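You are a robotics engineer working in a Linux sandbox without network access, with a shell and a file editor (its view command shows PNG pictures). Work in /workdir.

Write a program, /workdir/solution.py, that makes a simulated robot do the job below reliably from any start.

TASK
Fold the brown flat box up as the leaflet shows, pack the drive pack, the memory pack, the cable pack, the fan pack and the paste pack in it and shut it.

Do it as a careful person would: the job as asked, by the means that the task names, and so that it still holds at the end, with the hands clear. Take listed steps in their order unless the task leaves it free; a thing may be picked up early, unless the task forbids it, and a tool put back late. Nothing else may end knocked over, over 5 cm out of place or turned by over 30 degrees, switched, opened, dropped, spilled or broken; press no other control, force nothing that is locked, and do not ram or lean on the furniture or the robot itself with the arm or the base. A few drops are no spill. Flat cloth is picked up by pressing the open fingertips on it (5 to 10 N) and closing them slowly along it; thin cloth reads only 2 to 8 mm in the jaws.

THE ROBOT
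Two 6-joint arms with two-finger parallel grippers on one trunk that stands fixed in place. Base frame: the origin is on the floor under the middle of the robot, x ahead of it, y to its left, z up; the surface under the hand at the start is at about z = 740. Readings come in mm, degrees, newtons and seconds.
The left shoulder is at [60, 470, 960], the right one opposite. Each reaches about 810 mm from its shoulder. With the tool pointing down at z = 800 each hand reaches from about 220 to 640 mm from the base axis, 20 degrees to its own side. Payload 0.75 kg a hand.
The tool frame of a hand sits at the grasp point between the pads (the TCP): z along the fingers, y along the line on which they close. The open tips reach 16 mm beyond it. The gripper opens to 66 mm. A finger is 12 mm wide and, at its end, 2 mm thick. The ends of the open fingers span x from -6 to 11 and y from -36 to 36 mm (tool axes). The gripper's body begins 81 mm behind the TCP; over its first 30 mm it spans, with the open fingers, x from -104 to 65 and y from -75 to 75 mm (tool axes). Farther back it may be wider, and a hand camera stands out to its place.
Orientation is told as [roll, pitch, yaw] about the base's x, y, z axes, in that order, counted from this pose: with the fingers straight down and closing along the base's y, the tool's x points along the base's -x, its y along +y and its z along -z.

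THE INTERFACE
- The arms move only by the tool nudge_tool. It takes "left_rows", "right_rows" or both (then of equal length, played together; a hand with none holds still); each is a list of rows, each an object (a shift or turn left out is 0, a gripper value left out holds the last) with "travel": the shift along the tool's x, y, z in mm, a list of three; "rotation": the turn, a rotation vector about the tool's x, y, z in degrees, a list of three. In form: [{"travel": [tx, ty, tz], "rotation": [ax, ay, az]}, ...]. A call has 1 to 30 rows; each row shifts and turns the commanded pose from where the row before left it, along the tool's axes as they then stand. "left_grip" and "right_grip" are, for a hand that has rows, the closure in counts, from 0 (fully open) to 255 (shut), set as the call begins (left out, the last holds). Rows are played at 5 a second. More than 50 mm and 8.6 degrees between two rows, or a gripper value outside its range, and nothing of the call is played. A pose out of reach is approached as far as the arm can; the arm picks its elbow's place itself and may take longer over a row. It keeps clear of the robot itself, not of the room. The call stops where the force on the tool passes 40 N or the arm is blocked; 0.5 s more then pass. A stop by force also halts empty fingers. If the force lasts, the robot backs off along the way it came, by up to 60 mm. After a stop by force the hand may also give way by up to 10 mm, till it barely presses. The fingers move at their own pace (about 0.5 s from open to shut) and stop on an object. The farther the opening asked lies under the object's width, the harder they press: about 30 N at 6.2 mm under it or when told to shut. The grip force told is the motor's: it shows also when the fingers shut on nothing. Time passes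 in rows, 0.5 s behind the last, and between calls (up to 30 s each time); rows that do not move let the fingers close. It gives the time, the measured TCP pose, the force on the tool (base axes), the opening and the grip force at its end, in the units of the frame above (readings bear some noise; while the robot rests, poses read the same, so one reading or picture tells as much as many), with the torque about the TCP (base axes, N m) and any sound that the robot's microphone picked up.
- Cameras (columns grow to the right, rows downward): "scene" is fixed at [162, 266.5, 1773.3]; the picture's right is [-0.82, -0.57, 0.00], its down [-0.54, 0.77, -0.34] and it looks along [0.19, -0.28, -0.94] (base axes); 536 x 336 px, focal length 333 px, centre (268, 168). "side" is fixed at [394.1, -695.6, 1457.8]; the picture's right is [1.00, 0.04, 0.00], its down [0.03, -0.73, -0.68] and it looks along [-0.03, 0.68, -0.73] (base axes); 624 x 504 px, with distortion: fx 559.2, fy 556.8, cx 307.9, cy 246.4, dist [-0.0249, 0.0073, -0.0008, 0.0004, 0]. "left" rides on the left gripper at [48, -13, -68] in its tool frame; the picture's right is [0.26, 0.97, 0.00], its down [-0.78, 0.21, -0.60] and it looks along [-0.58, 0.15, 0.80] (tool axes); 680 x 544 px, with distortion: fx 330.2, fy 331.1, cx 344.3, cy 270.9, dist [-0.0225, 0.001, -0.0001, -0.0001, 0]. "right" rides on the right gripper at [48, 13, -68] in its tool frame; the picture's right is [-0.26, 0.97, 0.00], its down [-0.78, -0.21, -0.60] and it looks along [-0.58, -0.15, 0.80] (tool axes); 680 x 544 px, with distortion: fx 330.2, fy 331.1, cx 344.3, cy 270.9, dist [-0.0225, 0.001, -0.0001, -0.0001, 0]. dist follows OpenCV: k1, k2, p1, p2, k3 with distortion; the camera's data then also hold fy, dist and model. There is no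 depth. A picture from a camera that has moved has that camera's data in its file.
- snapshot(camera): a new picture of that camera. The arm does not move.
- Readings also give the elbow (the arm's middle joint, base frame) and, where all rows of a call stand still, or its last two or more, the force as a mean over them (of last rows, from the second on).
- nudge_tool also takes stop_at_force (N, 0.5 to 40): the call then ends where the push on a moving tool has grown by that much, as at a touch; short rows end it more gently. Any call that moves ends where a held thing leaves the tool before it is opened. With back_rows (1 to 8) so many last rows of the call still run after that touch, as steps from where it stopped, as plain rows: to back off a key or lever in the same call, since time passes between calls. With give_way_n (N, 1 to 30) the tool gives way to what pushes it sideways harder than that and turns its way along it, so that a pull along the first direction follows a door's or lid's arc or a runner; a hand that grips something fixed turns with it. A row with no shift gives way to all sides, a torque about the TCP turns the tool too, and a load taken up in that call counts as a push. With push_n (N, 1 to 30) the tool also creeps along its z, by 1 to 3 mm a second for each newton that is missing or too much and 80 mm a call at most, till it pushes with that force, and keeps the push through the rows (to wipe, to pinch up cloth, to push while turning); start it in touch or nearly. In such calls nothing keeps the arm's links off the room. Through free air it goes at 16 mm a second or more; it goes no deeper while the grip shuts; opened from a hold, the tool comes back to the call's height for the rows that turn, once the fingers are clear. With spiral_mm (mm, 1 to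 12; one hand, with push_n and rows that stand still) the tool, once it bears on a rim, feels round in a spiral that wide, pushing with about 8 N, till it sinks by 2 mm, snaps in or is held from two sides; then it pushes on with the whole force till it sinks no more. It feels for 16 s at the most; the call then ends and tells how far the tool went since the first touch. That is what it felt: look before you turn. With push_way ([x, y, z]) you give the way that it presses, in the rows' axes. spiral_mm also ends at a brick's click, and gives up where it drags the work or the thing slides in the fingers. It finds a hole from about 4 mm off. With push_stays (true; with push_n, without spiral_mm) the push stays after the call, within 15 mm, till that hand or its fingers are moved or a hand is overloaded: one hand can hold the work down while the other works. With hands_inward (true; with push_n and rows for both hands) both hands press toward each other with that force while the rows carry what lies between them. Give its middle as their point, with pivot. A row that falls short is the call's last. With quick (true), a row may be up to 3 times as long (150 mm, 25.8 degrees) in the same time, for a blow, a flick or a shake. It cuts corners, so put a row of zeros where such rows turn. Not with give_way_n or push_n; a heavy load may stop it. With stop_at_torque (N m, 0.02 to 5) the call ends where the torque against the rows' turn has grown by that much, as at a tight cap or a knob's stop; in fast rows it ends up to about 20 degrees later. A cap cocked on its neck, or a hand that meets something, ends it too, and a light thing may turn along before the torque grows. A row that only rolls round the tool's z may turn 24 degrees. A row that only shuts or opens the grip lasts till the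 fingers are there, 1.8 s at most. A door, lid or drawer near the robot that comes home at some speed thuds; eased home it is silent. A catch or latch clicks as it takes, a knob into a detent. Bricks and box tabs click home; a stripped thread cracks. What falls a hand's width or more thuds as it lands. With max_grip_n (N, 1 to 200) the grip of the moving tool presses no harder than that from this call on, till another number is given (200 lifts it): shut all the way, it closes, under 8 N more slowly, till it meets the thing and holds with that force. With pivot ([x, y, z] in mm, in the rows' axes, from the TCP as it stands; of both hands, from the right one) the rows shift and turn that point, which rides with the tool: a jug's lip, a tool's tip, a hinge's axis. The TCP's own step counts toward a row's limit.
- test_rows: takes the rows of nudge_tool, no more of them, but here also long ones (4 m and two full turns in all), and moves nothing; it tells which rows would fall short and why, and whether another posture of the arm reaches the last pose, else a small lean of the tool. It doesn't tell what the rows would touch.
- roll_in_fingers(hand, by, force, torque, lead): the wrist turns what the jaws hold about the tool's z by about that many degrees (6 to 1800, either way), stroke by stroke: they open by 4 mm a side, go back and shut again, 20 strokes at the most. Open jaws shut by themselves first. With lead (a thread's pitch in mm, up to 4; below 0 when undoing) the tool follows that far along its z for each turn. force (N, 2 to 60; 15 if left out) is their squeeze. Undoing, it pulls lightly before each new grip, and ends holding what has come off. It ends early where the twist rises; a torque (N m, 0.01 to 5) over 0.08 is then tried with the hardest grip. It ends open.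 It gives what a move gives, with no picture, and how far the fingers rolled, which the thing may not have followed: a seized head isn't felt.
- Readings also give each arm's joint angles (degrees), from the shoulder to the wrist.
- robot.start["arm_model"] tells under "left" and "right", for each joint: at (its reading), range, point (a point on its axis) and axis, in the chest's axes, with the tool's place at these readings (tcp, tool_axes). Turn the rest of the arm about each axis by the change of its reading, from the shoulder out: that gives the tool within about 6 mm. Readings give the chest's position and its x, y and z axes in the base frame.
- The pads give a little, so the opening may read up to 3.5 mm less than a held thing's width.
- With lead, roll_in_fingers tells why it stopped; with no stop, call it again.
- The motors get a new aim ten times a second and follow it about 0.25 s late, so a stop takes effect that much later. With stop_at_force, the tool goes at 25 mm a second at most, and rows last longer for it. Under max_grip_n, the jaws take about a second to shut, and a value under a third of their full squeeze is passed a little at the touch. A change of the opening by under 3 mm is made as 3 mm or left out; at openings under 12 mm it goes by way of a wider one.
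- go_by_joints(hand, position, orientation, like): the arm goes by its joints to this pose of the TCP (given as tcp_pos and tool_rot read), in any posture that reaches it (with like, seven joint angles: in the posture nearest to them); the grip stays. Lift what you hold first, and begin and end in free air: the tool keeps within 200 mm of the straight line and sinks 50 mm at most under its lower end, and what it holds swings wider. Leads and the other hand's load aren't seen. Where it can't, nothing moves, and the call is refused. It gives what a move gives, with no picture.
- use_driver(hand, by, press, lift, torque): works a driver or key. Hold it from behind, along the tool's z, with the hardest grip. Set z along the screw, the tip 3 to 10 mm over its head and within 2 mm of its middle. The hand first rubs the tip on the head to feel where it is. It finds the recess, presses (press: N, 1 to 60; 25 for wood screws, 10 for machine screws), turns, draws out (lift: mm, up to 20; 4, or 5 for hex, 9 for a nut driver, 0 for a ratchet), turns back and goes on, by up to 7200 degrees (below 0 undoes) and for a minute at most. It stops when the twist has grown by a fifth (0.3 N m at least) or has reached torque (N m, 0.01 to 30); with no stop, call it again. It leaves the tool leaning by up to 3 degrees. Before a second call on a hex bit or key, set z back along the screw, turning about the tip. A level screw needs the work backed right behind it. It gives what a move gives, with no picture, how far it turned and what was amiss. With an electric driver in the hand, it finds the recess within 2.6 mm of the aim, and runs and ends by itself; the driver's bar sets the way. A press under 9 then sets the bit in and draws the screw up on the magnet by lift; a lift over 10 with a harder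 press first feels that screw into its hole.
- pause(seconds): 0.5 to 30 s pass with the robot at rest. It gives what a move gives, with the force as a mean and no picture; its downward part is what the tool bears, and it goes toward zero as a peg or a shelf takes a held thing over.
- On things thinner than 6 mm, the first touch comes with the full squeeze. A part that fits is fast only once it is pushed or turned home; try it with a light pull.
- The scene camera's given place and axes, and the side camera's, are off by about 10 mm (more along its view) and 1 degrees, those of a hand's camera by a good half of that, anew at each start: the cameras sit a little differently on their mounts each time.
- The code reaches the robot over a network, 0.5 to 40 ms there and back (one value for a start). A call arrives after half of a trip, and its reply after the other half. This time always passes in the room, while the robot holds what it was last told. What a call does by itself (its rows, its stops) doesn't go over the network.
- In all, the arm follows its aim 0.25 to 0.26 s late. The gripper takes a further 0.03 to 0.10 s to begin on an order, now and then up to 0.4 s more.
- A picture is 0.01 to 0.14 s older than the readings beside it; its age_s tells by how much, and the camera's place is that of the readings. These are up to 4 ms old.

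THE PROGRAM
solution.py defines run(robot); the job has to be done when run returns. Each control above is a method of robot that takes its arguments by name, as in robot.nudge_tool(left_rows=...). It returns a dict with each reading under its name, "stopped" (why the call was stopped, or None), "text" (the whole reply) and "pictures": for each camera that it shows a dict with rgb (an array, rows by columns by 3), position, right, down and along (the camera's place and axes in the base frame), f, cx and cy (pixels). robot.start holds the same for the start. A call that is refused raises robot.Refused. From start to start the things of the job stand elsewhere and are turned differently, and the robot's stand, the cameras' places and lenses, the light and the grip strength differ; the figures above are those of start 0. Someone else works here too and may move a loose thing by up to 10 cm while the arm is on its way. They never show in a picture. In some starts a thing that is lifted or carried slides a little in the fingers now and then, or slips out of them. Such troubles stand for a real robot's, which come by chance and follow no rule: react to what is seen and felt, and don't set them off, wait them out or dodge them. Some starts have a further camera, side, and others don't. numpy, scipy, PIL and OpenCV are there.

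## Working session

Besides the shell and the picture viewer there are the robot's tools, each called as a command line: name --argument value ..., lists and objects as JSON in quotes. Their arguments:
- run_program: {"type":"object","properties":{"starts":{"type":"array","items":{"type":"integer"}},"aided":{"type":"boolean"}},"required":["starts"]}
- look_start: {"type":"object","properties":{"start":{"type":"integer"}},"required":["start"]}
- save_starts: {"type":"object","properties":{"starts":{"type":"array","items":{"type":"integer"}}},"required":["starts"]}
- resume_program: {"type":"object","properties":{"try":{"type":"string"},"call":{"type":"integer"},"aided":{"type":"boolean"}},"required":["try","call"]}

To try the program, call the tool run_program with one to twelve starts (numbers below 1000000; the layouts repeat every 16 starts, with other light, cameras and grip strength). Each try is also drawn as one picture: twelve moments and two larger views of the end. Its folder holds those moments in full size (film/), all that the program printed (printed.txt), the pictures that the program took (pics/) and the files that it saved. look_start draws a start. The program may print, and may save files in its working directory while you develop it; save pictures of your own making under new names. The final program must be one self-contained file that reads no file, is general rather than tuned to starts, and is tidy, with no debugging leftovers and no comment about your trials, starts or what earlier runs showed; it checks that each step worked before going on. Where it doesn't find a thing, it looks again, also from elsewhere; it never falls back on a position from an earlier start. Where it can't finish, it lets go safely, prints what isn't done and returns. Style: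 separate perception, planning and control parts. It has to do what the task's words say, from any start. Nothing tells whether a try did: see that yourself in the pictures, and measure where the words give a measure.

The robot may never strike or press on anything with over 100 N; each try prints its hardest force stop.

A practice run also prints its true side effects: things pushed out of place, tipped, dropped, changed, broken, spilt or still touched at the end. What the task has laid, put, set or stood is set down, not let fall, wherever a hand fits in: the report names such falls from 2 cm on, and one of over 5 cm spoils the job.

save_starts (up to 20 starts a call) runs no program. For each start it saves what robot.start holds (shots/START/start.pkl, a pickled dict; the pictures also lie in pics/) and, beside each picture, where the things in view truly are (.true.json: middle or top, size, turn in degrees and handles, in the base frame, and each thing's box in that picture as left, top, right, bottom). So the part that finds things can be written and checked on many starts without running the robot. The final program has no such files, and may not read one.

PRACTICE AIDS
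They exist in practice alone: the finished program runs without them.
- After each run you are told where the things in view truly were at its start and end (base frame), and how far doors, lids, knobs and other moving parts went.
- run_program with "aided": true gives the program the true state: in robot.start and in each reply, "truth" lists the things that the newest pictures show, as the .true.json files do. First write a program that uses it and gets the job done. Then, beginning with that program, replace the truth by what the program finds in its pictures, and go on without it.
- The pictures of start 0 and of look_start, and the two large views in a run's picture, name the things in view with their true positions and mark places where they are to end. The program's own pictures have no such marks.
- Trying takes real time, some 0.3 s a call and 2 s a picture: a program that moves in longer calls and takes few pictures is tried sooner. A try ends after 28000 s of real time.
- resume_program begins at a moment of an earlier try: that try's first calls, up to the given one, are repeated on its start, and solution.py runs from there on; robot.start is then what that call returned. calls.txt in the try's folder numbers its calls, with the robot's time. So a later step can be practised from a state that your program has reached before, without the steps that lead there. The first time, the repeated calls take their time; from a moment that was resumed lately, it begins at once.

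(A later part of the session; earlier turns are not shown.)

```bash
cd /workdir; cat src/b_see.py
```

```text
# ============================================================ perception

class Picture:
    """A camera's picture and lens; `given` is the camera's pose as the robot tells it."""

    def __init__(self, name, data):
        self.name = name
        self.rgb = cv2.GaussianBlur(np.asarray(data["rgb"], np.float32), (0, 0), 0.8)
        axes = np.column_stack([data["right"], data["down"], data["along"]])
        self.given = rigid(data["position"], Rotation.from_matrix(axes).as_matrix())
        self.focal = np.array([data["f"], data.get("fy", data["f"])], float)
        self.centre = np.array([data["cx"], data["cy"]], float)
        self.radial = (0.0, 0.0) if data.get("dist") is None else data["dist"][:2]
        self.size = np.array(self.rgb.shape[1::-1])
        self.warmth = (self.rgb[..., 0] - self.rgb[..., 2]) / (self.rgb.sum(2) + 10)

    def project(self, camera, points):
        """Pixels of points in space; points behind or far beside the camera land outside the picture."""
        seen = (np.asarray(points, float) - camera[:3, 3]) @ camera[:3, :3]
        flat = seen[..., :2] / np.maximum(seen[..., 2:], 1.0)
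        square = np.minimum((flat ** 2).sum(-1, keepdims=True), 3.0)
        return flat * (1 + self.radial[0] * square + self.radial[1] * square ** 2) * self.focal + self.centre

    def holds(self, pixels, margin=0):
        return ((pixels >= margin) & (pixels <= self.size - 1 - margin)).all(-1)


def sample(image, pixels, outside=np.nan):
    return map_coordinates(image, [pixels[..., 1], pixels[..., 0]], order=1, cval=outside)


def image_normals(picture, camera, points, tangents, outward):
    """Pixels of points on edges, and there the edges' outward normals in the picture."""
    pixels = picture.project(camera, points)
    along = picture.project(camera, points + tangents) - pixels
    normals = unit(along[:, ::-1] * [1, -1] + 1e-9)
    way = ((picture.project(camera, points + outward) - pixels) * normals).sum(1)
    return pixels, normals * np.where(way < 0, -1, 1)[:, None]


def find_edges(score, pixels, normals, reach, run=5):
    """How far along each normal the score drops from 1 to 0, nearest such place first; nan for none."""
    steps = np.arange(-reach - run, reach + run + 1)
    profile = sample(score, pixels[:, None] + steps[None, :, None] * normals[:, None])

    def at(offset):
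        return profile[:, run + offset:run + offset + 2 * reach]

    with np.errstate(invalid="ignore", divide="ignore"):
        crossing = (at(0) >= 0.5) & (at(1) < 0.5)
        for offset in (run - 1, run):
            crossing &= (at(1 - offset) > 0.62) & (at(offset) < 0.38)
        place = steps[run:run + 2 * reach] + (at(0) - 0.5) / (at(0) - at(1))
    best = np.where(crossing, np.abs(place), np.inf).argmin(1)
    rows = np.arange(len(pixels))
    return np.where(crossing[rows, best], place[rows, best], np.nan)


def edge_samples(outline, spacing):
    """Points along a polyline, with its direction at each."""
    points, ways = [], []
    for start, end in zip(outline[:-1], outline[1:]):
        length = np.linalg.norm(end - start)
        count = int(length // spacing)
        for share in (np.arange(count) + 0.5) / max(count, 1):
            points.append(start + share * (end - start))
            ways.append((end - start) / length)
    return np.array(points).reshape(-1, 3), np.array(ways).reshape(-1, 3)


# The open fingers' outlines in the right tool's frame, as its camera sees them.
FINGER_OUTLINES = np.array([[[14.0, -44.2, -9.4], [8.6, -33.3, 16.4], [-1.0, -32.6, 15.2], [-14.8, -36.6, -22.0]],
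                            [[-14.0, 36.1, -22.0], [-0.6, 32.4, 14.6], [9.2, 32.8, 15.5], [14.4, 43.2, -9.5]]])


def measure_mount(hand, pictures, mount):
    """How a hand's camera really sits on it, from the dark fingers in its pictures: change and covariance."""
    grey = np.percentile([picture.rgb.max(2) for picture in pictures], 65, axis=0)
    dark, light = np.percentile(grey, (12, 70))
    score = np.clip((light - grey) / (light - dark), -0.2, 1.2)
    points, tangents, outward = [], [], []
    for outline in FINGER_OUTLINES * [1, MIRROR[hand], 1]:
        found, ways = edge_samples(outline, 2.0)
        points.append(found)
        tangents.append(ways)
        outward.append(unit(found - (0.7 * outline[1:3].mean(0) + 0.3 * outline[[0, 3]].mean(0))))
    points, tangents, outward = (np.vstack(part) for part in (points, tangents, outward))
    lens = pictures[0]
    _, normals = image_normals(lens, mount, points, tangents, outward)
    shifts = np.array(list(itertools.product(np.arange(-20, 21, 1.6), repeat=3)))
    pixels = lens.project(mount, points - (shifts @ mount[:3, :3].T)[:, None])
    contrast = sample(score, pixels - 5 * normals, 0.5) - sample(score, pixels + 5 * normals, 0.5)
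    change = np.r_[shifts[contrast.mean(1).argmax()], 0, 0, 0]
    spread = np.array([10, 10, 10, 0.45, 0.45, 0.45])
    for reach in (10, 5, 4):
        pixels, normals = image_normals(lens, nudged(mount, change), points, tangents, outward)
        offsets = find_edges(score, pixels, normals, reach, run=4)
        good = np.isfinite(offsets)
        if good.sum() < 20:
            return np.zeros(6), np.diag(spread ** 2)

        def misses(values):
            moved = lens.project(nudged(mount, values), points) - pixels
            return np.r_[((moved * normals).sum(1) - offsets)[good] / 1.5, values / spread]

        result = least_squares(misses, change, loss="soft_l1")
        change = result.x
    return change, np.linalg.inv(result.jac.T @ result.jac) + np.diag([0.4, 0.4, 0.4, 0, 0, 0]) ** 2


def panel_samples(name):
    corners = SLABS[name][:len(SLABS[name]) // 2]
    return edge_samples(np.vstack([corners, corners[:1]]), 6.0)


EDGES = {name: panel_samples(name) for name in PANELS}


def draw_solids(picture, camera, solids, shrink=1):
    """A mask of convex solids, each given by its corners."""
    mask = np.zeros(picture.size[::-1] // shrink, np.uint8)
    for corners in solids:
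        depth = (corners - camera[:3, 3]) @ camera[:3, 2] - 15.0
        if depth.min() < 0:
            front, behind = np.nonzero(depth > 0)[0], np.nonzero(depth <= 0)[0]
            cuts = [corners[i] + (corners[j] - corners[i]) * depth[i] / (depth[i] - depth[j])
                    for i in front for j in behind]
            corners = np.array([*corners[front], *cuts])
        if len(corners):
            pixels = np.clip((picture.project(camera, corners) + 0.5) / shrink - 0.5, -3e4, 3e4)
            cv2.fillConvexPoly(mask, cv2.convexHull(np.round(pixels * 8).astype(np.int32)), 1, shift=3)
    return mask


class Scene:
    """What is known of the arms' and cameras' errors, the box's place and its creases, as one Gaussian."""

    JOINTS = {"left": slice(0, 6), "right": slice(6, 12)}
    CAMERA = {"left": slice(12, 18), "right": slice(18, 24), "scene": slice(24, 30)}
    PLACE = slice(30, 33)
    ANGLE = {name: 33 + i for i, name in enumerate(CREASES)}
    JITTER = slice(33 + len(CREASES), 39 + len(CREASES))          # of the camera, in one picture

    def __init__(self, start):
        self.mean = np.zeros(self.JITTER.stop)
        spread = np.full(self.JITTER.stop, 0.02)
        self.mount = {}
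        for hand in HANDS:
            self.mount[hand] = inverse(read_pose(start, hand)) @ Picture(hand, start["pictures"][hand]).given
            spread[self.JOINTS[hand]] = [1.0, 0.7, 0.7, 2.5, 2.0, 1.5]
            spread[self.CAMERA[hand]] = [8, 8, 8, 0.5, 0.5, 0.5]
        spread[self.CAMERA["scene"]] = [10, 10, 18, 1, 1, 1]
        self.covariance = np.diag(spread ** 2)
        self.tones = {}

    # ---- what is believed

    @property
    def place(self):
        return self.mean[self.PLACE].copy()

    @property
    def frame(self):
        return box_frame(*self.place)

    @property
    def angles(self):
        return {name: self.mean[index] for name, index in self.ANGLE.items()}

    @property
    def panels(self):
        return fold(self.frame, self.angles)

    def solids(self, frame=None, angles=None):
        poses = fold(self.frame if frame is None else frame, {**self.angles, **(angles or {})})
        return [apply(poses[name], SLABS[name]) for name in PANELS]

    def joint_errors(self, hand):
        return self.mean[self.JOINTS[hand]]

    def true_joints(self, picture):
        return solve(picture.name, picture.given @ inverse(self.mount[picture.name])) + self.joint_errors(picture.name)

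    def camera(self, picture):
        """Where the camera really stood."""
        pose = picture.given
        if picture.name in HANDS:
            pose = forward(picture.name, self.true_joints(picture))[0] @ self.mount[picture.name]
        return nudged(pose, self.mean[self.CAMERA[picture.name]] + self.mean[self.JITTER])

    def assume(self, part, mean, covariance):
        """Forget what was known of this part of the state."""
        index = np.atleast_1d(np.arange(len(self.mean))[part])
        self.mean[index] = mean
        self.covariance[index, :] = 0
        self.covariance[:, index] = 0
        self.covariance[np.ix_(index, index)] = covariance

    def expect_place(self, place=None, shift=8.0, swing=3.0):
        self.assume(self.PLACE, self.place if place is None else place, np.diag([shift, shift, swing]) ** 2)

    def expect_angle(self, name, angle, spread=4.0):
        self.assume(self.ANGLE[name], angle, spread ** 2)

    # ---- telling card from table

    def learn_tones(self, pictures):
        """Note how warm table and card look to a camera, from where the box is believed to lie."""
        card, table = [], []
        for picture in pictures:
            mask = draw_solids(picture, self.camera(picture), self.solids())
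            lit = picture.rgb.max(2) > 0.5 * np.percentile(picture.rgb.max(2), 70)
            around = cv2.dilate(mask, np.ones((picture.size[0] // 8,) * 2, np.uint8)) > mask
            card.append(picture.warmth[(mask > 0) & lit])
            table.append(picture.warmth[around & lit])
        card, table = np.median(np.concatenate(card)), np.concatenate(table)
        self.tones[pictures[0].name] = np.median(table[table < np.percentile(table, 10) + 0.06]), card

    def cardness(self, picture):
        """1 on card, 0 on the table and nan where the picture is too dark to tell."""
        table, card = self.tones[picture.name]
        brightness = picture.rgb.max(2)
        score = (picture.warmth - table) / (card - table)
        return np.where(brightness > 0.3 * np.percentile(brightness, 75), score, np.nan)

    def votes(self, picture, shrink):
        score = np.nan_to_num(self.cardness(picture), nan=0.5)
        votes = (np.abs(score - 1) < 0.3).astype(np.float32) - (score < 0.3)
        return cv2.resize(votes, tuple(picture.size // shrink), interpolation=cv2.INTER_AREA)

    # ---- searching

    def search_blank(self, picture):
        """Find the flat blank anywhere on the table in the scene camera's picture."""
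        cell = 4.0
        grid = np.stack(np.meshgrid(np.arange(-150, 1000, cell), np.arange(-750, 750, cell), [TABLE]), -1)[:, :, 0]
        pixels = picture.project(self.camera(picture), grid)
        warmth, brightness = sample(picture.warmth, pixels), sample(picture.rgb.max(2), pixels)
        middle = (np.abs(grid[..., 0] - 440) < 140) & (np.abs(grid[..., 1]) < 500) & np.isfinite(warmth)
        lit = np.nan_to_num(brightness) > 0.4 * np.median(brightness[middle])
        table, card = np.percentile(warmth[middle & lit], (20, 80))
        score = np.where(lit, (warmth - table) / (card - table), 0.5)
        votes = (np.abs(score - 1) < 0.3).astype(np.float32) - (score < 0.3)
        best = (-np.inf,)
        for yaw in range(0, 360, 3):
            template = np.zeros((201, 201), np.uint8)
            for corners in self.solids(box_frame(0, 0, yaw)):
                cv2.fillConvexPoly(template, cv2.convexHull(np.round(corners[:, :2] / cell + 100).astype(np.int32)), 1)
            rim = cv2.dilate(template, np.ones((11, 11), np.uint8)) - template
            match = cv2.filter2D(votes, -1, template.astype(np.float32) - rim, borderType=cv2.BORDER_CONSTANT)
            at = np.unravel_index(match.argmax(), match.shape)
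            best = max(best, (match[at] / (template.sum() + rim.sum()), *grid[at][:2], yaw))
        if best[0] < 0.35:
            return False
        self.expect_place(best[1:], 25.0, 4.0)
        self.learn_tones([picture])
        return True

    def agreement(self, pictures, choices):
        """For each choice of (place, angles): how well its outline fits the card seen in the pictures."""
        totals = np.zeros(len(choices))
        for picture in pictures:
            shrink = 1 if picture.name == "scene" else 4
            votes, camera = self.votes(picture, shrink), self.camera(picture)
            for i, (place, angles) in enumerate(choices):
                mask = draw_solids(picture, camera, self.solids(box_frame(*place), angles), shrink)
                totals[i] += votes[mask > 0].sum()
        return totals

    # ---- fitting

    def outline(self, picture, camera):
        """The points on the box's outline in this picture: panel numbers, points, pixels and normals."""
        poses, parts = self.panels, []
        for number, name in enumerate(PANELS):
            points, tangents = EDGES[name]
            outward = np.cross(tangents, Z)
            view = apply(inverse(poses[name]), camera[:3, 3]) - points
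            upper = ((view * outward).sum(1) > 0) != (view[:, 2] > 0)
            axes = poses[name][:3, :3].T
            bulge = outward + np.where(upper, 1, -1)[:, None] * Z
            parts.append((np.full(len(points), number), apply(poses[name], points + upper[:, None] * CARD * Z),
                          tangents @ axes, bulge @ axes))
        numbers, points, tangents, outward = (np.concatenate(part) for part in zip(*parts))
        pixels, normals = image_normals(picture, camera, points, tangents, outward)
        depth = (points - camera[:3, 3]) @ camera[:3, 2]
        keep = picture.holds(pixels, 6) & (depth > 40)
        mask = draw_solids(picture, camera, self.solids()).astype(np.float32)
        gap = np.clip(4 * picture.focal[0] / np.maximum(depth, 40), 2.5, 12)[:, None]
        keep &= sample(mask, pixels + gap * normals, 0) + sample(mask, pixels + 2.5 * normals, 0) < 0.5
        return numbers[keep], points[keep], pixels[keep], normals[keep], depth[keep]

    def sensitivity(self, picture, camera, numbers, points, pixels, normals):
        """How far each outline point moves along its normal for a unit change in each part of the state."""
        slope = np.column_stack([((picture.project(camera, points + 0.1 * axis) - pixels) * normals).sum(1) * 10
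                                 for axis in (X, Y, Z)])

        def swing(axis, about):
            return np.radians((np.cross(axis, points - about) * slope).sum(1))

        rows = np.zeros((len(points), len(self.mean)))
        own = np.column_stack([slope @ camera[:3, :3]] + [swing(axis, camera[:3, 3]) for axis in camera[:3, :3].T])
        rows[:, self.CAMERA[picture.name]] = rows[:, self.JITTER] = -own
        if picture.name in HANDS:
            _, axes, centres = forward(picture.name, self.true_joints(picture))
            rows[:, self.JOINTS[picture.name]] = -np.column_stack([swing(*joint) for joint in zip(axes, centres)])
        rows[:, self.PLACE] = np.column_stack([slope[:, :2], swing(Z, self.frame[:3, 3])])
        poses = self.panels
        for number, name in enumerate(PANELS):
            while name != "floor":
                point, axis = crease_line(name)
                moved = swing(poses[name][:3, :3] @ axis, apply(poses[name], point))
                rows[numbers == number, self.ANGLE[name]] = moved[numbers == number]
                name = PANELS[name][0]
        return rows

    def fit(self, picture):
        """Bring the belief in line with the box's outline in a picture; tells how many points fit and don't."""
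        jitter = [0.3] * 3 + [0.02] * 3 if picture.name == "scene" else [0.6] * 3 + [0.15] * 3
        self.assume(self.JITTER, 0, np.diag(jitter) ** 2)
        score, run = self.cardness(picture), 3 if picture.name == "scene" else 5
        prior, weight = self.mean.copy(), np.linalg.inv(self.covariance)
        doubt, information, fitting = None, weight, np.zeros(0, bool)
        for _ in range(9):
            camera = self.camera(picture)
            numbers, points, pixels, normals, depth = self.outline(picture, camera)
            if len(points) < 8:
                break
            rows = self.sensitivity(picture, camera, numbers, points, pixels, normals)
            noise = np.hypot(0.5, 0.7 * picture.focal[0] / depth)
            if doubt is None:
                doubt = np.percentile(np.sqrt(((rows @ self.covariance) * rows).sum(1)), 90)
            offsets = find_edges(score, pixels, normals, int(np.clip(3 * doubt, 4, 60)), run)
            found = np.isfinite(offsets)
            rows, offsets, noise = rows[found], offsets[found], noise[found]
            width, step = np.maximum(noise, 0.5 * doubt), np.zeros(len(prior))
            for _ in range(4):
                trust = 0.4 / width ** 2 / (1 + ((offsets - rows @ step) / (1.5 * width)) ** 2)
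                information = weight + (rows.T * trust) @ rows
                step = np.linalg.solve(information, (rows.T * trust) @ offsets + weight @ (prior - self.mean))
            self.mean += step
            fitting = np.abs(offsets - rows @ step) < 2 * noise
            doubt *= 0.55
        good, bad = int(fitting.sum()), int((~fitting).sum())
        if good < 15 or bad > 0.6 * good:
            self.mean = prior
            return 0, bad
        self.covariance = np.linalg.inv(information)
        self.mean[self.JITTER] = 0
        return good, bad
```

```bash
cd /workdir; cat src/c_plan.py src/d_move.py src/e_job.py
```

```text
# ============================================================ planning

PLATFORM_X, PLATFORM_Z = 180.0, 833.0             # the front and top of the robot's stand
# Balls (x, y, z, radius) that cover the hand; the first four are the open fingers, without their tips.
HAND_BALLS = np.array([(-8, y, -55, 20) for y in (-40, 40)] + [(-2, y, -20, 12) for y in (-38, 38)]
                      + [(x, y, z, 6) for x in (-30, 14) for y in (-69, 69) for z in (-86, -104)]
                      + [(48, y, -75, 18) for y in (-13, 13)] + [(-78, 0, -112, 30), (-50, 0, -125, 30)]
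                      + [(-8, y, -97, 22) for y in (-40, 0, 40)] + [(0, 0, -145, 38), (0, 0, -195, 38)], float)


def balls(hand, pose, joints):
    """Centres and radii of balls round the hand and forearm."""
    _, _, points = forward(hand, joints)
    forearm = [points[3] + share * (points[2] - points[3]) for share in (0.2, 0.4, 0.6, 0.8)]
    return np.vstack([apply(pose, HAND_BALLS[:, :3]), forearm]), np.r_[HAND_BALLS[:, 3], [36] * 4]


def tool_pose(point, along, across, at=TIP):
    """The pose with the tool's point `at` on `point`, its fingers pointing `along` and closing `across`."""
    axes = aligned(along, np.asarray(across, float))
    return rigid(np.asarray(point, float) - axes @ at, axes)


def facing(point, along, heading):
    """The pose with the fingertips at `point` and the hand's camera looking toward a compass heading."""
    return tool_pose(point, along, (-sin(heading), cos(heading), 0))


def moved(pose, shift):
    return rigid(shift) @ pose


def backed(pose, distance):
    """The pose drawn back along the fingers."""
    return pose @ rigid((0, 0, -distance))


def room(scene, hand, pose, other=None):
    """The least margin (mm, or half degrees) that this pose leaves; below zero it can't be taken."""
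    joints = solve(hand, pose)
    if joints is None:
        return -100.0
    readings = joints - scene.joint_errors(hand)
    limits = 2 * min((readings - JOINT_RANGE[0]).min(), (JOINT_RANGE[1] - readings).min())
    centres, radii = balls(hand, pose, joints)
    table = (centres[:, 2] - radii)[4:].min() - TABLE - 4
    stand = (np.maximum(centres[:, 0] - PLATFORM_X, centres[:, 2] - PLATFORM_Z) - radii).min() - 16
    margin = min(limits, 3 * table, stand)
    if other is not None:
        gaps = np.linalg.norm(centres[:, None] - other[0], axis=2) - radii[:, None] - other[1]
        margin = min(margin, gaps.min() - 20)
    return margin


def other_hand(hand):
    return HANDS[hand == "left"]


def best_plan(scene, plans, other=None):
    """Of (hand, poses, penalty, ...) the one with the most room for its penalty, or None if none fits."""
    best, best_score = None, -np.inf
    for plan in plans:
        hand, poses, penalty = plan[:3]
        if 20 - penalty <= best_score:
            continue
        margin = 20.0
        for pose in poses:
            margin = min(margin, room(scene, hand, pose, other))
            if margin < 0:
                break
        if margin >= 0 and margin - penalty > best_score:
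            rolls = np.array([solve(hand, pose)[3:] for pose in poses])
            if len(poses) < 2 or np.abs(np.diff(rolls, axis=0)).max() < 120:
                best, best_score = plan, margin - penalty
    return best


# ============================================================ control

SAG = np.array([0.0, 0.95, 0.45, 0.0, 0.0, 0.0])
STICTION = np.array([0.12, 0.68, 0.38, 0.15, 0.2, 0.2])
NO_FORCE = np.zeros(3)


class Arm:
    """One arm's command: where it should truly be, and what it is told so as to get there."""

    def __init__(self, hand, scene):
        self.hand, self.scene = hand, scene
        self.aim = None                   # the pose that the robot was last told
        self.goal = None                  # where the tool is meant to be
        self.force = NO_FORCE             # what it is meant to exert there
        self.contact = TIP
        self.way = np.zeros(6)            # which way each joint last turned, -1 to 1
        self.lag = np.array([SAG + STICTION, SAG - STICTION])
        self.reading = self.joints = None

    def read(self, reply):
        self.reading = read_pose(reply, self.hand)
        joints = solve(self.hand, self.reading)
        self.joints = np.delete(np.array(reply[self.hand + "_joint angles"], float), 2)
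        if joints is not None and np.abs(joints - self.joints).max() < 1:
            self.joints = joints

    @property
    def true_joints(self):
        return self.joints + self.scene.joint_errors(self.hand)

    @property
    def pose(self):
        return forward(self.hand, self.true_joints)[0]

    @property
    def balls(self):
        return balls(self.hand, self.pose, self.true_joints)

    def rest_here(self):
        self.goal, self.force = self.pose, NO_FORCE

    def joints_for(self, pose):
        joints = solve(self.hand, pose)
        if joints is None:
            raise Failed(f"the {self.hand} hand can't reach far enough")
        return joints

    def aim_for(self, joints, change, force):
        """The pose to command so that the joints, turning by `change`, get here and exert this force."""
        self.way = np.clip(self.way + change / 0.12, -1, 1)
        lag = self.lag[0] + (self.lag[1] - self.lag[0]) * (self.way + 1) / 2
        give = joint_load(self.hand, joints, force, self.contact) / JOINT_STIFFNESS
        told = joints - self.scene.joint_errors(self.hand) - lag + give
        return forward(self.hand, np.clip(told, JOINT_RANGE[0] - 2, JOINT_RANGE[1] + 2))[0]

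    def learn_lag(self):
        """After a move through free air, note how far each joint stayed behind its command."""
        told = solve(self.hand, self.aim)
        for side, chosen in enumerate((self.way < -0.99, self.way > 0.99)):
            if told is not None:
                usual = SAG + (1 - 2 * side) * STICTION
                learnt = np.clip(self.lag[side] + 0.7 * (self.joints - told - self.lag[side]), usual - 0.7, usual + 0.7)
                self.lag[side, chosen] = learnt[chosen]


class Arms:
    """Moves the two arms in true coordinates, and takes pictures."""

    def __init__(self, robot, scene):
        self.robot, self.scene = robot, scene
        self.arm = {hand: Arm(hand, scene) for hand in HANDS}
        self.reply = None
        self.heard = ""
        self.take(robot.start)

    def __getitem__(self, hand):
        return self.arm[hand]

    def take(self, reply):
        self.reply = {key: value for key, value in reply.items() if key != "pictures"}
        self.heard += " ".join(line for line in reply.get("text", "").split("\n") if "sound" in line or "hear" in line)
        for arm in self.arm.values():
            arm.read(reply)

    def opening(self, hand):
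        return self.reply[hand + "_grip_width"]

    def picture(self, camera):
        return Picture(camera, self.robot.snapshot(camera=camera)["pictures"][camera])

    def swing(self, hand, pose):
        """Go there by the joints; this also makes the robot's command known exactly."""
        arm = self[hand]
        joints = arm.joints_for(pose)
        aim = arm.aim_for(joints, joints - arm.true_joints, NO_FORCE)
        angles = Rotation.from_matrix(aim[:3, :3] @ TOOL_AT_ZERO).as_euler("xyz", degrees=True)
        self.take(self.robot.go_by_joints(hand=hand, position=aim[:3, 3].tolist(), orientation=angles.tolist(),
                                          like=np.insert(joints, 2, 0.0).tolist()))
        arm.aim, arm.goal, arm.force = aim, pose, NO_FORCE

    def play(self, aims, openings=None, **options):
        """Command these poses, one a row; False if the robot stopped on the way."""
        count = max(len(poses) for poses in aims.values())
        rows = {hand: [] for hand in aims}
        for i in range(count):
            ends = {hand: poses[min(i, len(poses) - 1)] for hand, poses in aims.items()}
            gaps = [apart(self[hand].aim, end) for hand, end in ends.items()]
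            parts = max(1, *(math.ceil(max(distance / 49, angle / 8.5)) for distance, angle in gaps))
            for hand, end in ends.items():
                start = self[hand].aim
                for part in range(1, parts + 1):
                    aim = between(start, end, part / parts)
                    step = inverse(self[hand].aim) @ aim
                    rows[hand].append({"travel": step[:3, 3].tolist(),
                                       "rotation": rotation_vector(step[:3, :3]).tolist()})
                    self[hand].aim = aim
        grips = {hand + "_grip": round(255 * (1 - width / WIDEST)) for hand, width in (openings or {}).items()}
        total = len(next(iter(rows.values())))
        for first in range(0, total, 30):
            batch = {hand + "_rows": rows[hand][first:first + 30] for hand in rows}
            self.take(self.robot.nudge_tool(**batch, **grips, **options))
            if self.reply["stopped"] or "as far as the arm can" in self.reply["text"]:
                for hand in aims:
                    self[hand].aim = self[hand].reading
                    self[hand].rest_here()
                return False
        return True

    def move(self, paths, step=25.0, forces=None, free=False, **options):
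        """Lead the tools along straight lines through these poses, while their forces go over to `forces`."""
        paths = {hand: [self[hand].goal, *(path if isinstance(path, list) else [path])] for hand, path in paths.items()}
        legs = max(len(path) for path in paths.values()) - 1
        paths = {hand: path + path[-1:] * (legs + 1 - len(path)) for hand, path in paths.items()}
        counts = [max(1, *(math.ceil(max(distance / step, angle / min(7.5, 0.6 * step)))
                           for distance, angle in (apart(*path[leg:leg + 2]) for path in paths.values())))
                  for leg in range(legs)]
        aims = {}
        for hand, path in paths.items():
            arm = self[hand]
            poses = [between(*path[leg:leg + 2], (i + 1) / count) for leg, count in enumerate(counts) for i in range(count)]
            force = np.asarray((forces or {}).get(hand, arm.force), float)
            joints = [arm.true_joints if free else arm.joints_for(arm.goal)] + [arm.joints_for(pose) for pose in poses]
            aims[hand] = [arm.aim_for(joints[i], joints[i] - joints[i - 1], arm.force + (force - arm.force) * min(1, i / 2))
                          for i in range(1, len(joints))]
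            if len(poses) == 1 and not np.array_equal(force, arm.force):
                aims[hand].append(arm.aim_for(joints[1], 0, force))
            arm.goal, arm.force = path[-1], force
        done = self.play(aims, **options)
        for hand in paths if free and done else ():
            self[hand].learn_lag()
        return done

    def settle(self, *hands, within=0.8):
        """Trim the commands until these free hands stand at their goals."""
        for _ in range(3):
            misses = {hand: apart(self[hand].pose @ rigid(TIP), self[hand].goal @ rigid(TIP)) for hand in hands}
            off = [hand for hand, (distance, angle) in misses.items() if distance > within or angle > 0.6 * within]
            if not off:
                return
            self.move({hand: self[hand].goal for hand in off}, free=True)

    def travel(self, targets, **options):
        """Go through free air with the joints turning evenly, never lower than on the straight line."""
        paths = {}
        for hand, pose in targets.items():
            arm = self[hand]
            start, end = arm.joints_for(arm.goal), arm.joints_for(pose)
            paths[hand] = []
            for share in np.linspace(0, 1, 5)[1:]:
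                on_way = forward(hand, start + share * (end - start))[0]
                height = arm.goal[2, 3] + share * (pose[2, 3] - arm.goal[2, 3])
                raised = moved(on_way, Z * max(0.0, height - on_way[2, 3]))
                paths[hand].append(raised if room(self.scene, hand, raised) >= 0 else on_way)
        return self.move(paths, step=42.0, forces={hand: NO_FORCE for hand in targets}, free=True, **options)

    def grip(self, hand, opening, squeeze=200, rows=1):
        """Open or shut one hand where it stands."""
        self.play({hand: [self[hand].aim] * rows}, {hand: opening}, max_grip_n=squeeze)
        return self.opening(hand)


# ============================================================ the job

def parked(hand):
    side = -MIRROR[hand]
    return facing((290, 400 * side, TABLE + 230), -Z, -50 * side)


class Job:
    def __init__(self, robot):
        self.scene = Scene(robot.start)
        self.arms = Arms(robot, self.scene)

    def calibrate(self):
        """Find the blank, and learn the arms' and cameras' errors by looking at it from several poses."""
        scene, arms = self.scene, self.arms
        for hand in HANDS:
            arms.swing(hand, parked(hand))
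        overview = arms.picture("scene")
        if not scene.search_blank(overview):
            raise Failed("the flat box was not found")
        scene.fit(overview)
        middle = apply(scene.frame, (0, 70, 0)) * [0.5, 0.5, 1] + [205, 0, 0]
        views = [((-70, -210, 190), (0.15, 0.2), 50), ((-50, -130, 120), (0.1, 0.6), -10),
                 ((40, -150, 110), (0.5, 0.5), -70), ((60, -220, 160), (0.0, 0.1), 120),
                 ((20, -140, 130), (0.3, 0.35), 175), ((0, -200, 170), (0.45, 0.1), 85)]
        pictures = {hand: [] for hand in HANDS}
        for offset, lean, heading in views:
            poses = {hand: facing(middle + np.multiply(offset, [1, sign, 1]), (lean[0], lean[1] * sign, -1), heading * sign)
                     for hand, sign in MIRROR.items()}
            poses = {hand: pose for hand, pose in poses.items() if room(scene, hand, pose) > 0}
            if poses:
                arms.travel(poses)
            for hand in poses:
                pictures[hand].append(arms.picture(hand))
        for hand in HANDS:
            scene.assume(scene.CAMERA[hand], *measure_mount(hand, pictures[hand], scene.mount[hand]))
            scene.learn_tones(pictures[hand])
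        for pair in itertools.zip_longest(*pictures.values()):
            for picture in filter(None, pair):
                log("cal", picture.name, scene.fit(picture))
        for hand in HANDS:
            arms[hand].rest_here()
```

```bash
cd /workdir; cat dev/harness.py dev/mk.py dev/lg.sh dev/xc.py dev/x3.py dev/x4.py dev/dry.py dev/pl.py
```

```text
import pickle,base64,builtins,copy,traceback
np.set_printoptions(precision=1,suppress=True,linewidth=200)
_LOG=open('log.txt','w')
def log(*a): builtins.print(*[round(float(x),1) if isinstance(x,(float,np.floating)) else x for x in a],file=_LOG,flush=True)
_SH={'brown flat box ':'','left ':'-','right ':'+','front ':'f','back ':'b','lid wing':'wing','lid flap':'flap',' ':''}
def _short(n):
    for a,c in _SH.items(): n=n.replace(a,c)
    return n
class Spy:
    def __init__(s,r,n=0): s.r=r; s.start=r.start; s.Refused=r.Refused; s.n=n; s.truth=r.start.get('truth'); s.clock=0; s.pics=0
    def __getattr__(s,k):
        def f(**kw):
            o=getattr(s.r,k)(**kw); s.n+=1; s.truth=o.get('truth',s.truth); s.clock=o.get('clock',s.clock)
            if k!='snapshot':
                ex=[l[:230] for l in o['text'].split('\n') if not l.startswith(('clock','left_','right_','chest','left joints','right joints','stops so far'))]
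                if ex: log('  !!',s.n,ex)
            else: s.pics+=1
            return o
        return f
SPY=None;JOB=None
def T(tag='',only=None):
    if not SPY.truth: log(f'[{SPY.n}]',tag); return {}
    D={t['name']:t for t in SPY.truth}; x=D.get('brown flat box')
    log(f'[{SPY.n}]',tag,(*map(round,x['centre']),round(x['yaw']),x['tilt']) if x else None,' '.join(f"{_short(n)}={t['now']:.0f}" for n,t in sorted(D.items()) if 'now' in t and abs(t['now'])>.5))
    return D
def S(h,at=TIP):
    a=JOB.arms[h]; F=JOB.scene.frame; r=JOB.arms.reply
    log('     ',h[0],'tip',apply(inverse(F)@a.pose,at),'err',F[:3,:3].T@(apply(a.pose,at)-apply(a.goal,at)),'rot',F[:3,:3].T@rotation_vector(a.pose[:3,:3]@a.goal[:3,:3].T),'F',np.round(F[:3,:3].T@r[h+'_force']).astype(int),'w',r[h+'_grip_width'],r[h+'_gripper_force'])
def B(tag=''):
    s=JOB.scene; log('      est',tag,s.place,' '.join(f'{n}={a:.0f}' for n,a in s.angles.items() if abs(a)>1))
def CK(name):
    JOB.arms.robot=None; pickle.dump((SPY.n,_state(JOB)),open(f'ck_{name}.pkl','wb')); JOB.arms.robot=SPY; log('CK',name,SPY.n,'t',SPY.clock,'pics',SPY.pics)
def _state(j):
    return dict(job={k:v for k,v in vars(j).items() if k not in('scene','arms')},scene=vars(j.scene),arms={k:v for k,v in vars(j.arms).items() if k not in('scene','robot','arm')},arm={h:{k:v for k,v in vars(j.arms[h]).items() if k!='scene'} for h in HANDS})
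def begin(robot):
    global SPY,JOB
    if RESUME is None:
        SPY=Spy(robot); JOB=Job(SPY); return JOB
    n,st=pickle.loads(base64.b64decode(RESUME)); SPY=Spy(robot,n); j=JOB=Job.__new__(Job); vars(j).update(st['job'])
    j.scene=Scene.__new__(Scene); vars(j.scene).update(st['scene']); j.arms=Arms.__new__(Arms); vars(j.arms).update(st['arms'],scene=j.scene,robot=SPY,arm={})
    for h in HANDS: a=j.arms.arm[h]=Arm(h,j.scene); vars(a).update(st['arm'][h])
    return j
def run(robot):
    j=begin(robot)
    try: main(j)
    except Exception: log(traceback.format_exc()[-900:])
import sys,glob,base64,pickle
src=''.join(open(f).read() for f in sorted(glob.glob('/workdir/src/[a-y]_*.py')))
R=None
if len(sys.argv)>2:
    d=glob.glob(f'/workdir/runs/{sys.argv[2]}*/')[0]; raw=open(d+f'ck_{sys.argv[3]}.pkl','rb').read(); R=base64.b64encode(raw); print('resume',d,pickle.loads(raw)[0])
out=src+open('/workdir/dev/harness.py').read()+f'\nRESUME={R!r}\n'+open('/workdir/dev/'+sys.argv[1]).read()
compile(out,'solution.py','exec'); open('/workdir/solution.py','w').write(out)
#!/bin/bash
# print the log of the newest n runs
for d in $(ls -dt /workdir/runs/*/ | head -${1:-1} | sort); do echo "== $d"; cat $d/log.txt; done
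def astride(panel_pose,name,along,reach,angle,lean,flip,at=TIP,aside=0.0):
    """A tool pose at a crease: the tool lies as a panel folded by `angle` would, pointing at the crease,
    with its point `at` that far from the crease and `aside` toward the panel's outer face."""
    point,axis=crease_line(name); out=np.array([*PANELS[name][2],0.])
    upright=tool_pose(point+along*axis+reach*Z+aside*out,rotation(out*lean)@-Z,out*flip,at)
    return panel_pose@turn(axis,angle-90,point)@upright
def prise_pose(F,name,height,tilt,lean,flip,w=WIDEST,inside=8.):
    point,axis=crease_line(name); out=np.array([*PANELS[name][2],0.])
    foot=point-inside*out+Z*(CARD/2+height+4*abs(sin(lean)))
    at=TIP-Y*flip*w/2
    return F@turn(axis,tilt,foot)@tool_pose(foot,rotation(out*lean)@-Z,out*flip,at)
def astride(panel_pose,name,along,reach,angle,lean,flip,at=TIP,aside=0.0):
    """A tool pose at a crease: the tool lies as a panel folded by `angle` would, pointing at the crease,
    with its point `at` that far from the crease and `aside` toward the panel's outer face."""
    point,axis=crease_line(name); out=np.array([*PANELS[name][2],0.])
    upright=tool_pose(point+along*axis+reach*Z+aside*out,rotation(out*lean)@-Z,out*flip,at)
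    return panel_pose@turn(axis,angle-90,point)@upright
def prise_pose(F,name,height,tilt,lean,flip,w=WIDEST,inside=8.):
    point,axis=crease_line(name); out=np.array([*PANELS[name][2],0.])
    foot=point-inside*out+Z*(CARD/2+height+4*abs(sin(lean)))
    at=TIP-Y*flip*w/2
    return F@turn(axis,tilt,foot)@tool_pose(foot,rotation(out*lean)@-Z,out*flip,at)
def side(j,s,tau=15,top=54,over=140,carry=None):
    sc,A=j.scene,j.arms; name=marked('side',s)
    pl=best_plan(sc,[(h,[prise_pose(sc.frame,name,z,t,l,f) for z,t in((60,-2),(0,-2),(0,16),(0,32),(0,top))],abs(l),l,f) for h in HANDS for l in range(-20,21,5) for f in(1,-1)])
    h,P,_,lean,flip=pl; log('prise',h,lean,flip)
    o=other_hand(h)
    if apart(A[o].goal,parked(o))[0]>20: A.travel({o:parked(o)})
    A.travel({h:P[0]}); sc.expect_place(); sc.fit(A.picture(h))
    A.move({h:prise_pose(sc.frame,name,8,-2,lean,flip)},free=True); A.settle(h); at=A[h].contact=TIP-Y*flip*30
    A.move({h:prise_pose(sc.frame,name,0,-2,lean,flip)},step=4,forces={h:-Z*8}); S(h,at)
    w=A.grip(h,0,7,4)
    A.move({h:[prise_pose(sc.frame,name,0,t,lean,flip,w-t/12) for t in np.linspace(-2,top,9)[1:]]},step=6); S(h,at); T(f'lifted {w}')
    A.grip(h,66); A.move({h:moved(A[h].goal,Z*5)},forces={h:NO_FORCE}); T('open')
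    def fork(l,f): return [astride(sc.frame,name,0,r,90,l,f,aside=x) for r,x in((12,27),(20,12),(24,0))]+[astride(sc.frame,name,0,22,a,l,f) for a in np.linspace(90,over,6)[1:]]
    pl=best_plan(sc,[(h,fork(l,flip),abs(l-lean)*.5,l) for l in range(-30,31,5)])
    if pl is None: log('no fork'); return
    A.move({h:[prise_pose(sc.frame,name,5,t,lean,flip) for t in(30,15,0)]},free=True)
    _,P,_,lean=pl; log('fork',lean)
    A.move({h:P[0]},free=True); A.settle(h,within=1.5); T('in'); A[h].contact=TIP
    A.grip(h,0,12,4); S(h); T('shut')
    for p in P[1:3]: A.move({h:p},step=4); S(h); T('raise')
    A.grip(h,0,25); A.picture(h)
    A.move({h:P[3:]},step=10); S(h); T('over')
    A.move({h:astride(sc.frame,name,0,23,82,lean,flip)},step=12); T('back')
    if carry is not None:
        A.move({h:astride(box_frame(*carry),name,0,23,82,lean,flip)},step=15); A.settle(h,within=2); sc.expect_place(carry); T('carried')
    A.grip(h,30); A.move({h:backed(A[h].goal,70)},free=True); A.grip(h,66); sc.expect_place(); sc.expect_angle(name,79,6); log(sc.fit(A.picture(h))); B(); T('off')
def main(j):
    side(j,-1,carry=(375,-84,0)); CK('s1'); side(j,1); CK('s2')
def astride(panel_pose,name,along,reach,angle,lean,flip,at=TIP,aside=0.0):
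    """A tool pose at a crease: the tool lies as a panel folded by `angle` would, pointing at the crease,
    with its point `at` that far from the crease and `aside` toward the panel's outer face."""
    point,axis=crease_line(name); out=np.array([*PANELS[name][2],0.])
    upright=tool_pose(point+along*axis+reach*Z+aside*out,rotation(out*lean)@-Z,out*flip,at)
    return panel_pose@turn(axis,angle-90,point)@upright
def prise_pose(F,name,height,tilt,lean,flip,w=WIDEST,inside=8.):
    point,axis=crease_line(name); out=np.array([*PANELS[name][2],0.])
    foot=point-inside*out+Z*(CARD/2+height+4*abs(sin(lean)))
    at=TIP-Y*flip*w/2
    return F@turn(axis,tilt,foot)@tool_pose(foot,rotation(out*lean)@-Z,out*flip,at)

TN={'side-':'left side','side+':'right side','wing-':'left lid wing','wing+':'right lid wing','flap':'lid flap','inner':'inner wall'}
def trial(j,name,press,sq,t0=-2,leans=range(-20,21,5),hands=HANDS,tilts=(8,26,40,54),along=0,inside=8,cap=200,bias=0):
    sc,A=j.scene,j.arms; ax=crease_line(name)[1]; out=np.array([*PANELS[name][2],0.])
    F=lambda: sc.frame@rigid(np.abs(ax)*along)
    pl=best_plan(sc,[(h,[prise_pose(F(),name,z,t,l,f) for z,t in((60,-2),(0,-2),(0,16),(0,32),(0,54))],abs(l),l,f) for h in hands for l in leans for f in(1,-1)])
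    if pl is None: log('noplan',name); return
    h,P,_,lean,flip=pl; tag=f'{name} {h[0]} {lean}'
    o=other_hand(h)
    if apart(A[o].goal,parked(o))[0]>20: A.travel({o:parked(o)})
    A.travel({h:P[0]}); sc.expect_place(); sc.fit(A.picture(h))
    A.move({h:prise_pose(F(),name,8,t0,lean,flip,inside=inside)},free=True); A.settle(h); A[h].contact=TIP-Y*flip*30
    A.move({h:prise_pose(F(),name,0,t0,lean,flip,inside=inside)},step=4,forces={h:-Z*press}); o=[]
    def rec():
        if not SPY.truth: return
        D={t['name']:t for t in SPY.truth}; x=D['brown flat box']; Fr=box_frame(*x['centre'][:2],x['yaw']); w=A.opening(h)
        a=apply(inverse(Fr)@A[h].pose,TIP-Y*flip*w/2)-crease_line(name)[0]
        o.append('%.0f/%.0f/a%.0f/F%.0f/g%.0f'%(D.get('brown flat box '+TN[name],{'now':-9})['now'],w,a@out,A.reply[h+'_force'][2],A.reply[h+'_gripper_force']))
    rec(); w=A.grip(h,0,8,4); rec()
    for t in tilts:
        A.move({h:prise_pose(F(),name,0,t,lean,flip,w-max(t,0)/12,inside=inside)},step=6,openings={h:w-sq-(3.1 if t>25 else 0)},max_grip_n=cap,forces={h:-Z*press-sc.frame[:3,:3]@out*bias}); rec()
        if A.reply[h+'_gripper_force']<1.5: break
    log(tag,' '.join(o))
    A.move({h:moved(A[h].goal,Z*1)},forces={h:NO_FORCE}); A.grip(h,66); A.move({h:moved(A[h].goal,Z*70)})
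def main(j):
    if RESUME is None: j.calibrate(); B(); CK('cal')
    for n,al,i in(('side-',0,9),('wing+',240,10),('flap',0,10),('side+',-30,9),('inner',0,9),('wing-',240,10)):
        trial(j,n,18,8,-2.5,along=al,inside=i,cap=12,bias=5)
"""dry.py [start]: run solution.py against a perfect kinematic robot whose pictures show the program's own belief"""
import sys,os,pickle,numpy as np,cv2
os.makedirs('/tmp/dry',exist_ok=True); os.chdir('/tmp/dry')
G={'__name__':'sol'}; exec(compile(open('/workdir/solution.py').read(),'solution.py','exec'),G)
from scipy.spatial.transform import Rotation as Rot
st=pickle.load(open(f'/workdir/shots/{sys.argv[1] if len(sys.argv)>1 else 5}/start.pkl','rb'))
class Fake:
    class Refused(Exception): pass
    def __init__(s):
        s.start=st; s.P={h:G['read_pose'](st,h) for h in G['HANDS']}; s.w={h:66. for h in s.P}; s.t=0; s.sync=G['RESUME'] is not None
        s.M={h:G['inverse'](s.P[h])@G['Picture'](h,st['pictures'][h]).given for h in s.P}
    def fix(s):
        if s.sync:
            s.sync=False; A=pickle.loads(G['base64'].b64decode(G['RESUME']))[1]
            for h in s.P: s.P[h]=A['arm'][h]['aim'].copy(); s.w[h]=A['arms']['reply'][h+'_grip_width']
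    def q(s,h):
        q=G['solve'](h,s.P[h]); return q+G['SAG']-G['STICTION']*G['JOB'].arms[h].way
    def reply(s):
        r={'clock':s.t,'text':'clock','stopped':None}
        for h in s.P:
            q=s.q(h); P=G['forward'](h,q)[0]
            r.update({h+'_tcp_pos':P[:3,3].tolist(),h+'_tool_rot':Rot.from_matrix(P[:3,:3]@G['TOOL_AT_ZERO']).as_euler('xyz',degrees=True).tolist(),h+'_force':[0,0,0],h+'_wrist_torque':[0,0,0],h+'_grip_width':s.w[h],h+'_gripper_force':0,h+'_joint angles':np.insert(q,2,0).tolist()})
        return r
    def nudge_tool(s,**k):
        s.fix()
        for h in s.P:
            for r in k.get(h+'_rows',[]):
                assert np.linalg.norm(r['travel'])<=50 and np.linalg.norm(r['rotation'])<=8.6
                s.P[h]=G['nudged'](s.P[h],np.r_[r['travel'],r['rotation']]); q=G['solve'](h,s.P[h])
                if q is None or (q<G['JOINT_RANGE'][0]-5).any() or (q>G['JOINT_RANGE'][1]+5).any(): G['log']('DRY: row out of range',h,q)
            if h+'_grip' in k:
                w=66*(1-k[h+'_grip']/255); s.w[h]=w if w>1 else G.get('DRYW',lambda w:1.5)(s.w[h])
        s.t+=.5+.2*max(len(k.get(h+'_rows',[])) for h in s.P); return s.reply()
    def go_by_joints(s,hand,position,orientation,like=None):
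        s.fix(); s.P[hand]=G['read_pose']({hand+'_tcp_pos':position,hand+'_tool_rot':orientation},hand); s.t+=2; return s.reply()
    def pause(s,seconds): s.fix(); s.t+=seconds; return s.reply()
    def snapshot(s,camera):
        s.fix(); d=dict(st['pictures'][camera]); sc=G['JOB'].scene
        if camera in s.P:
            C=G['forward'](camera,s.q(camera))[0]@s.M[camera]; d.update(position=C[:3,3],right=C[:3,0],down=C[:3,1],along=C[:3,2])
        if camera in s.P or 'scene' in sc.tones:
            p=G['Picture'](camera,d); m=G['draw_solids'](p,sc.camera(p),sc.solids()); t,c=sc.tones.get(camera,(-.12,.15))
            col=lambda f:np.array([100+155*f,100,100-155*f]); d['rgb']=np.where(m[...,None]>0,col(c),col(t)).astype(np.uint8)
        return {'pictures':{camera:d},'text':''}
G['run'](Fake()); G['_LOG'].close(); L=open('log.txt').read().split('\n')
print('\n'.join(l for l in L if len(sys.argv)>2 or not l.startswith(('     ','[','cal ')) or 'File' in l))
import sys,pickle,glob,os
os.chdir('/tmp'); exec(''.join(open(f).read() for f in sorted(glob.glob('/workdir/src/[a-y]_*.py'))))
np.set_printoptions(precision=0,suppress=True,linewidth=200)
st=pickle.load(open('/workdir/shots/5/start.pkl','rb')); sc=Scene(st)
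```

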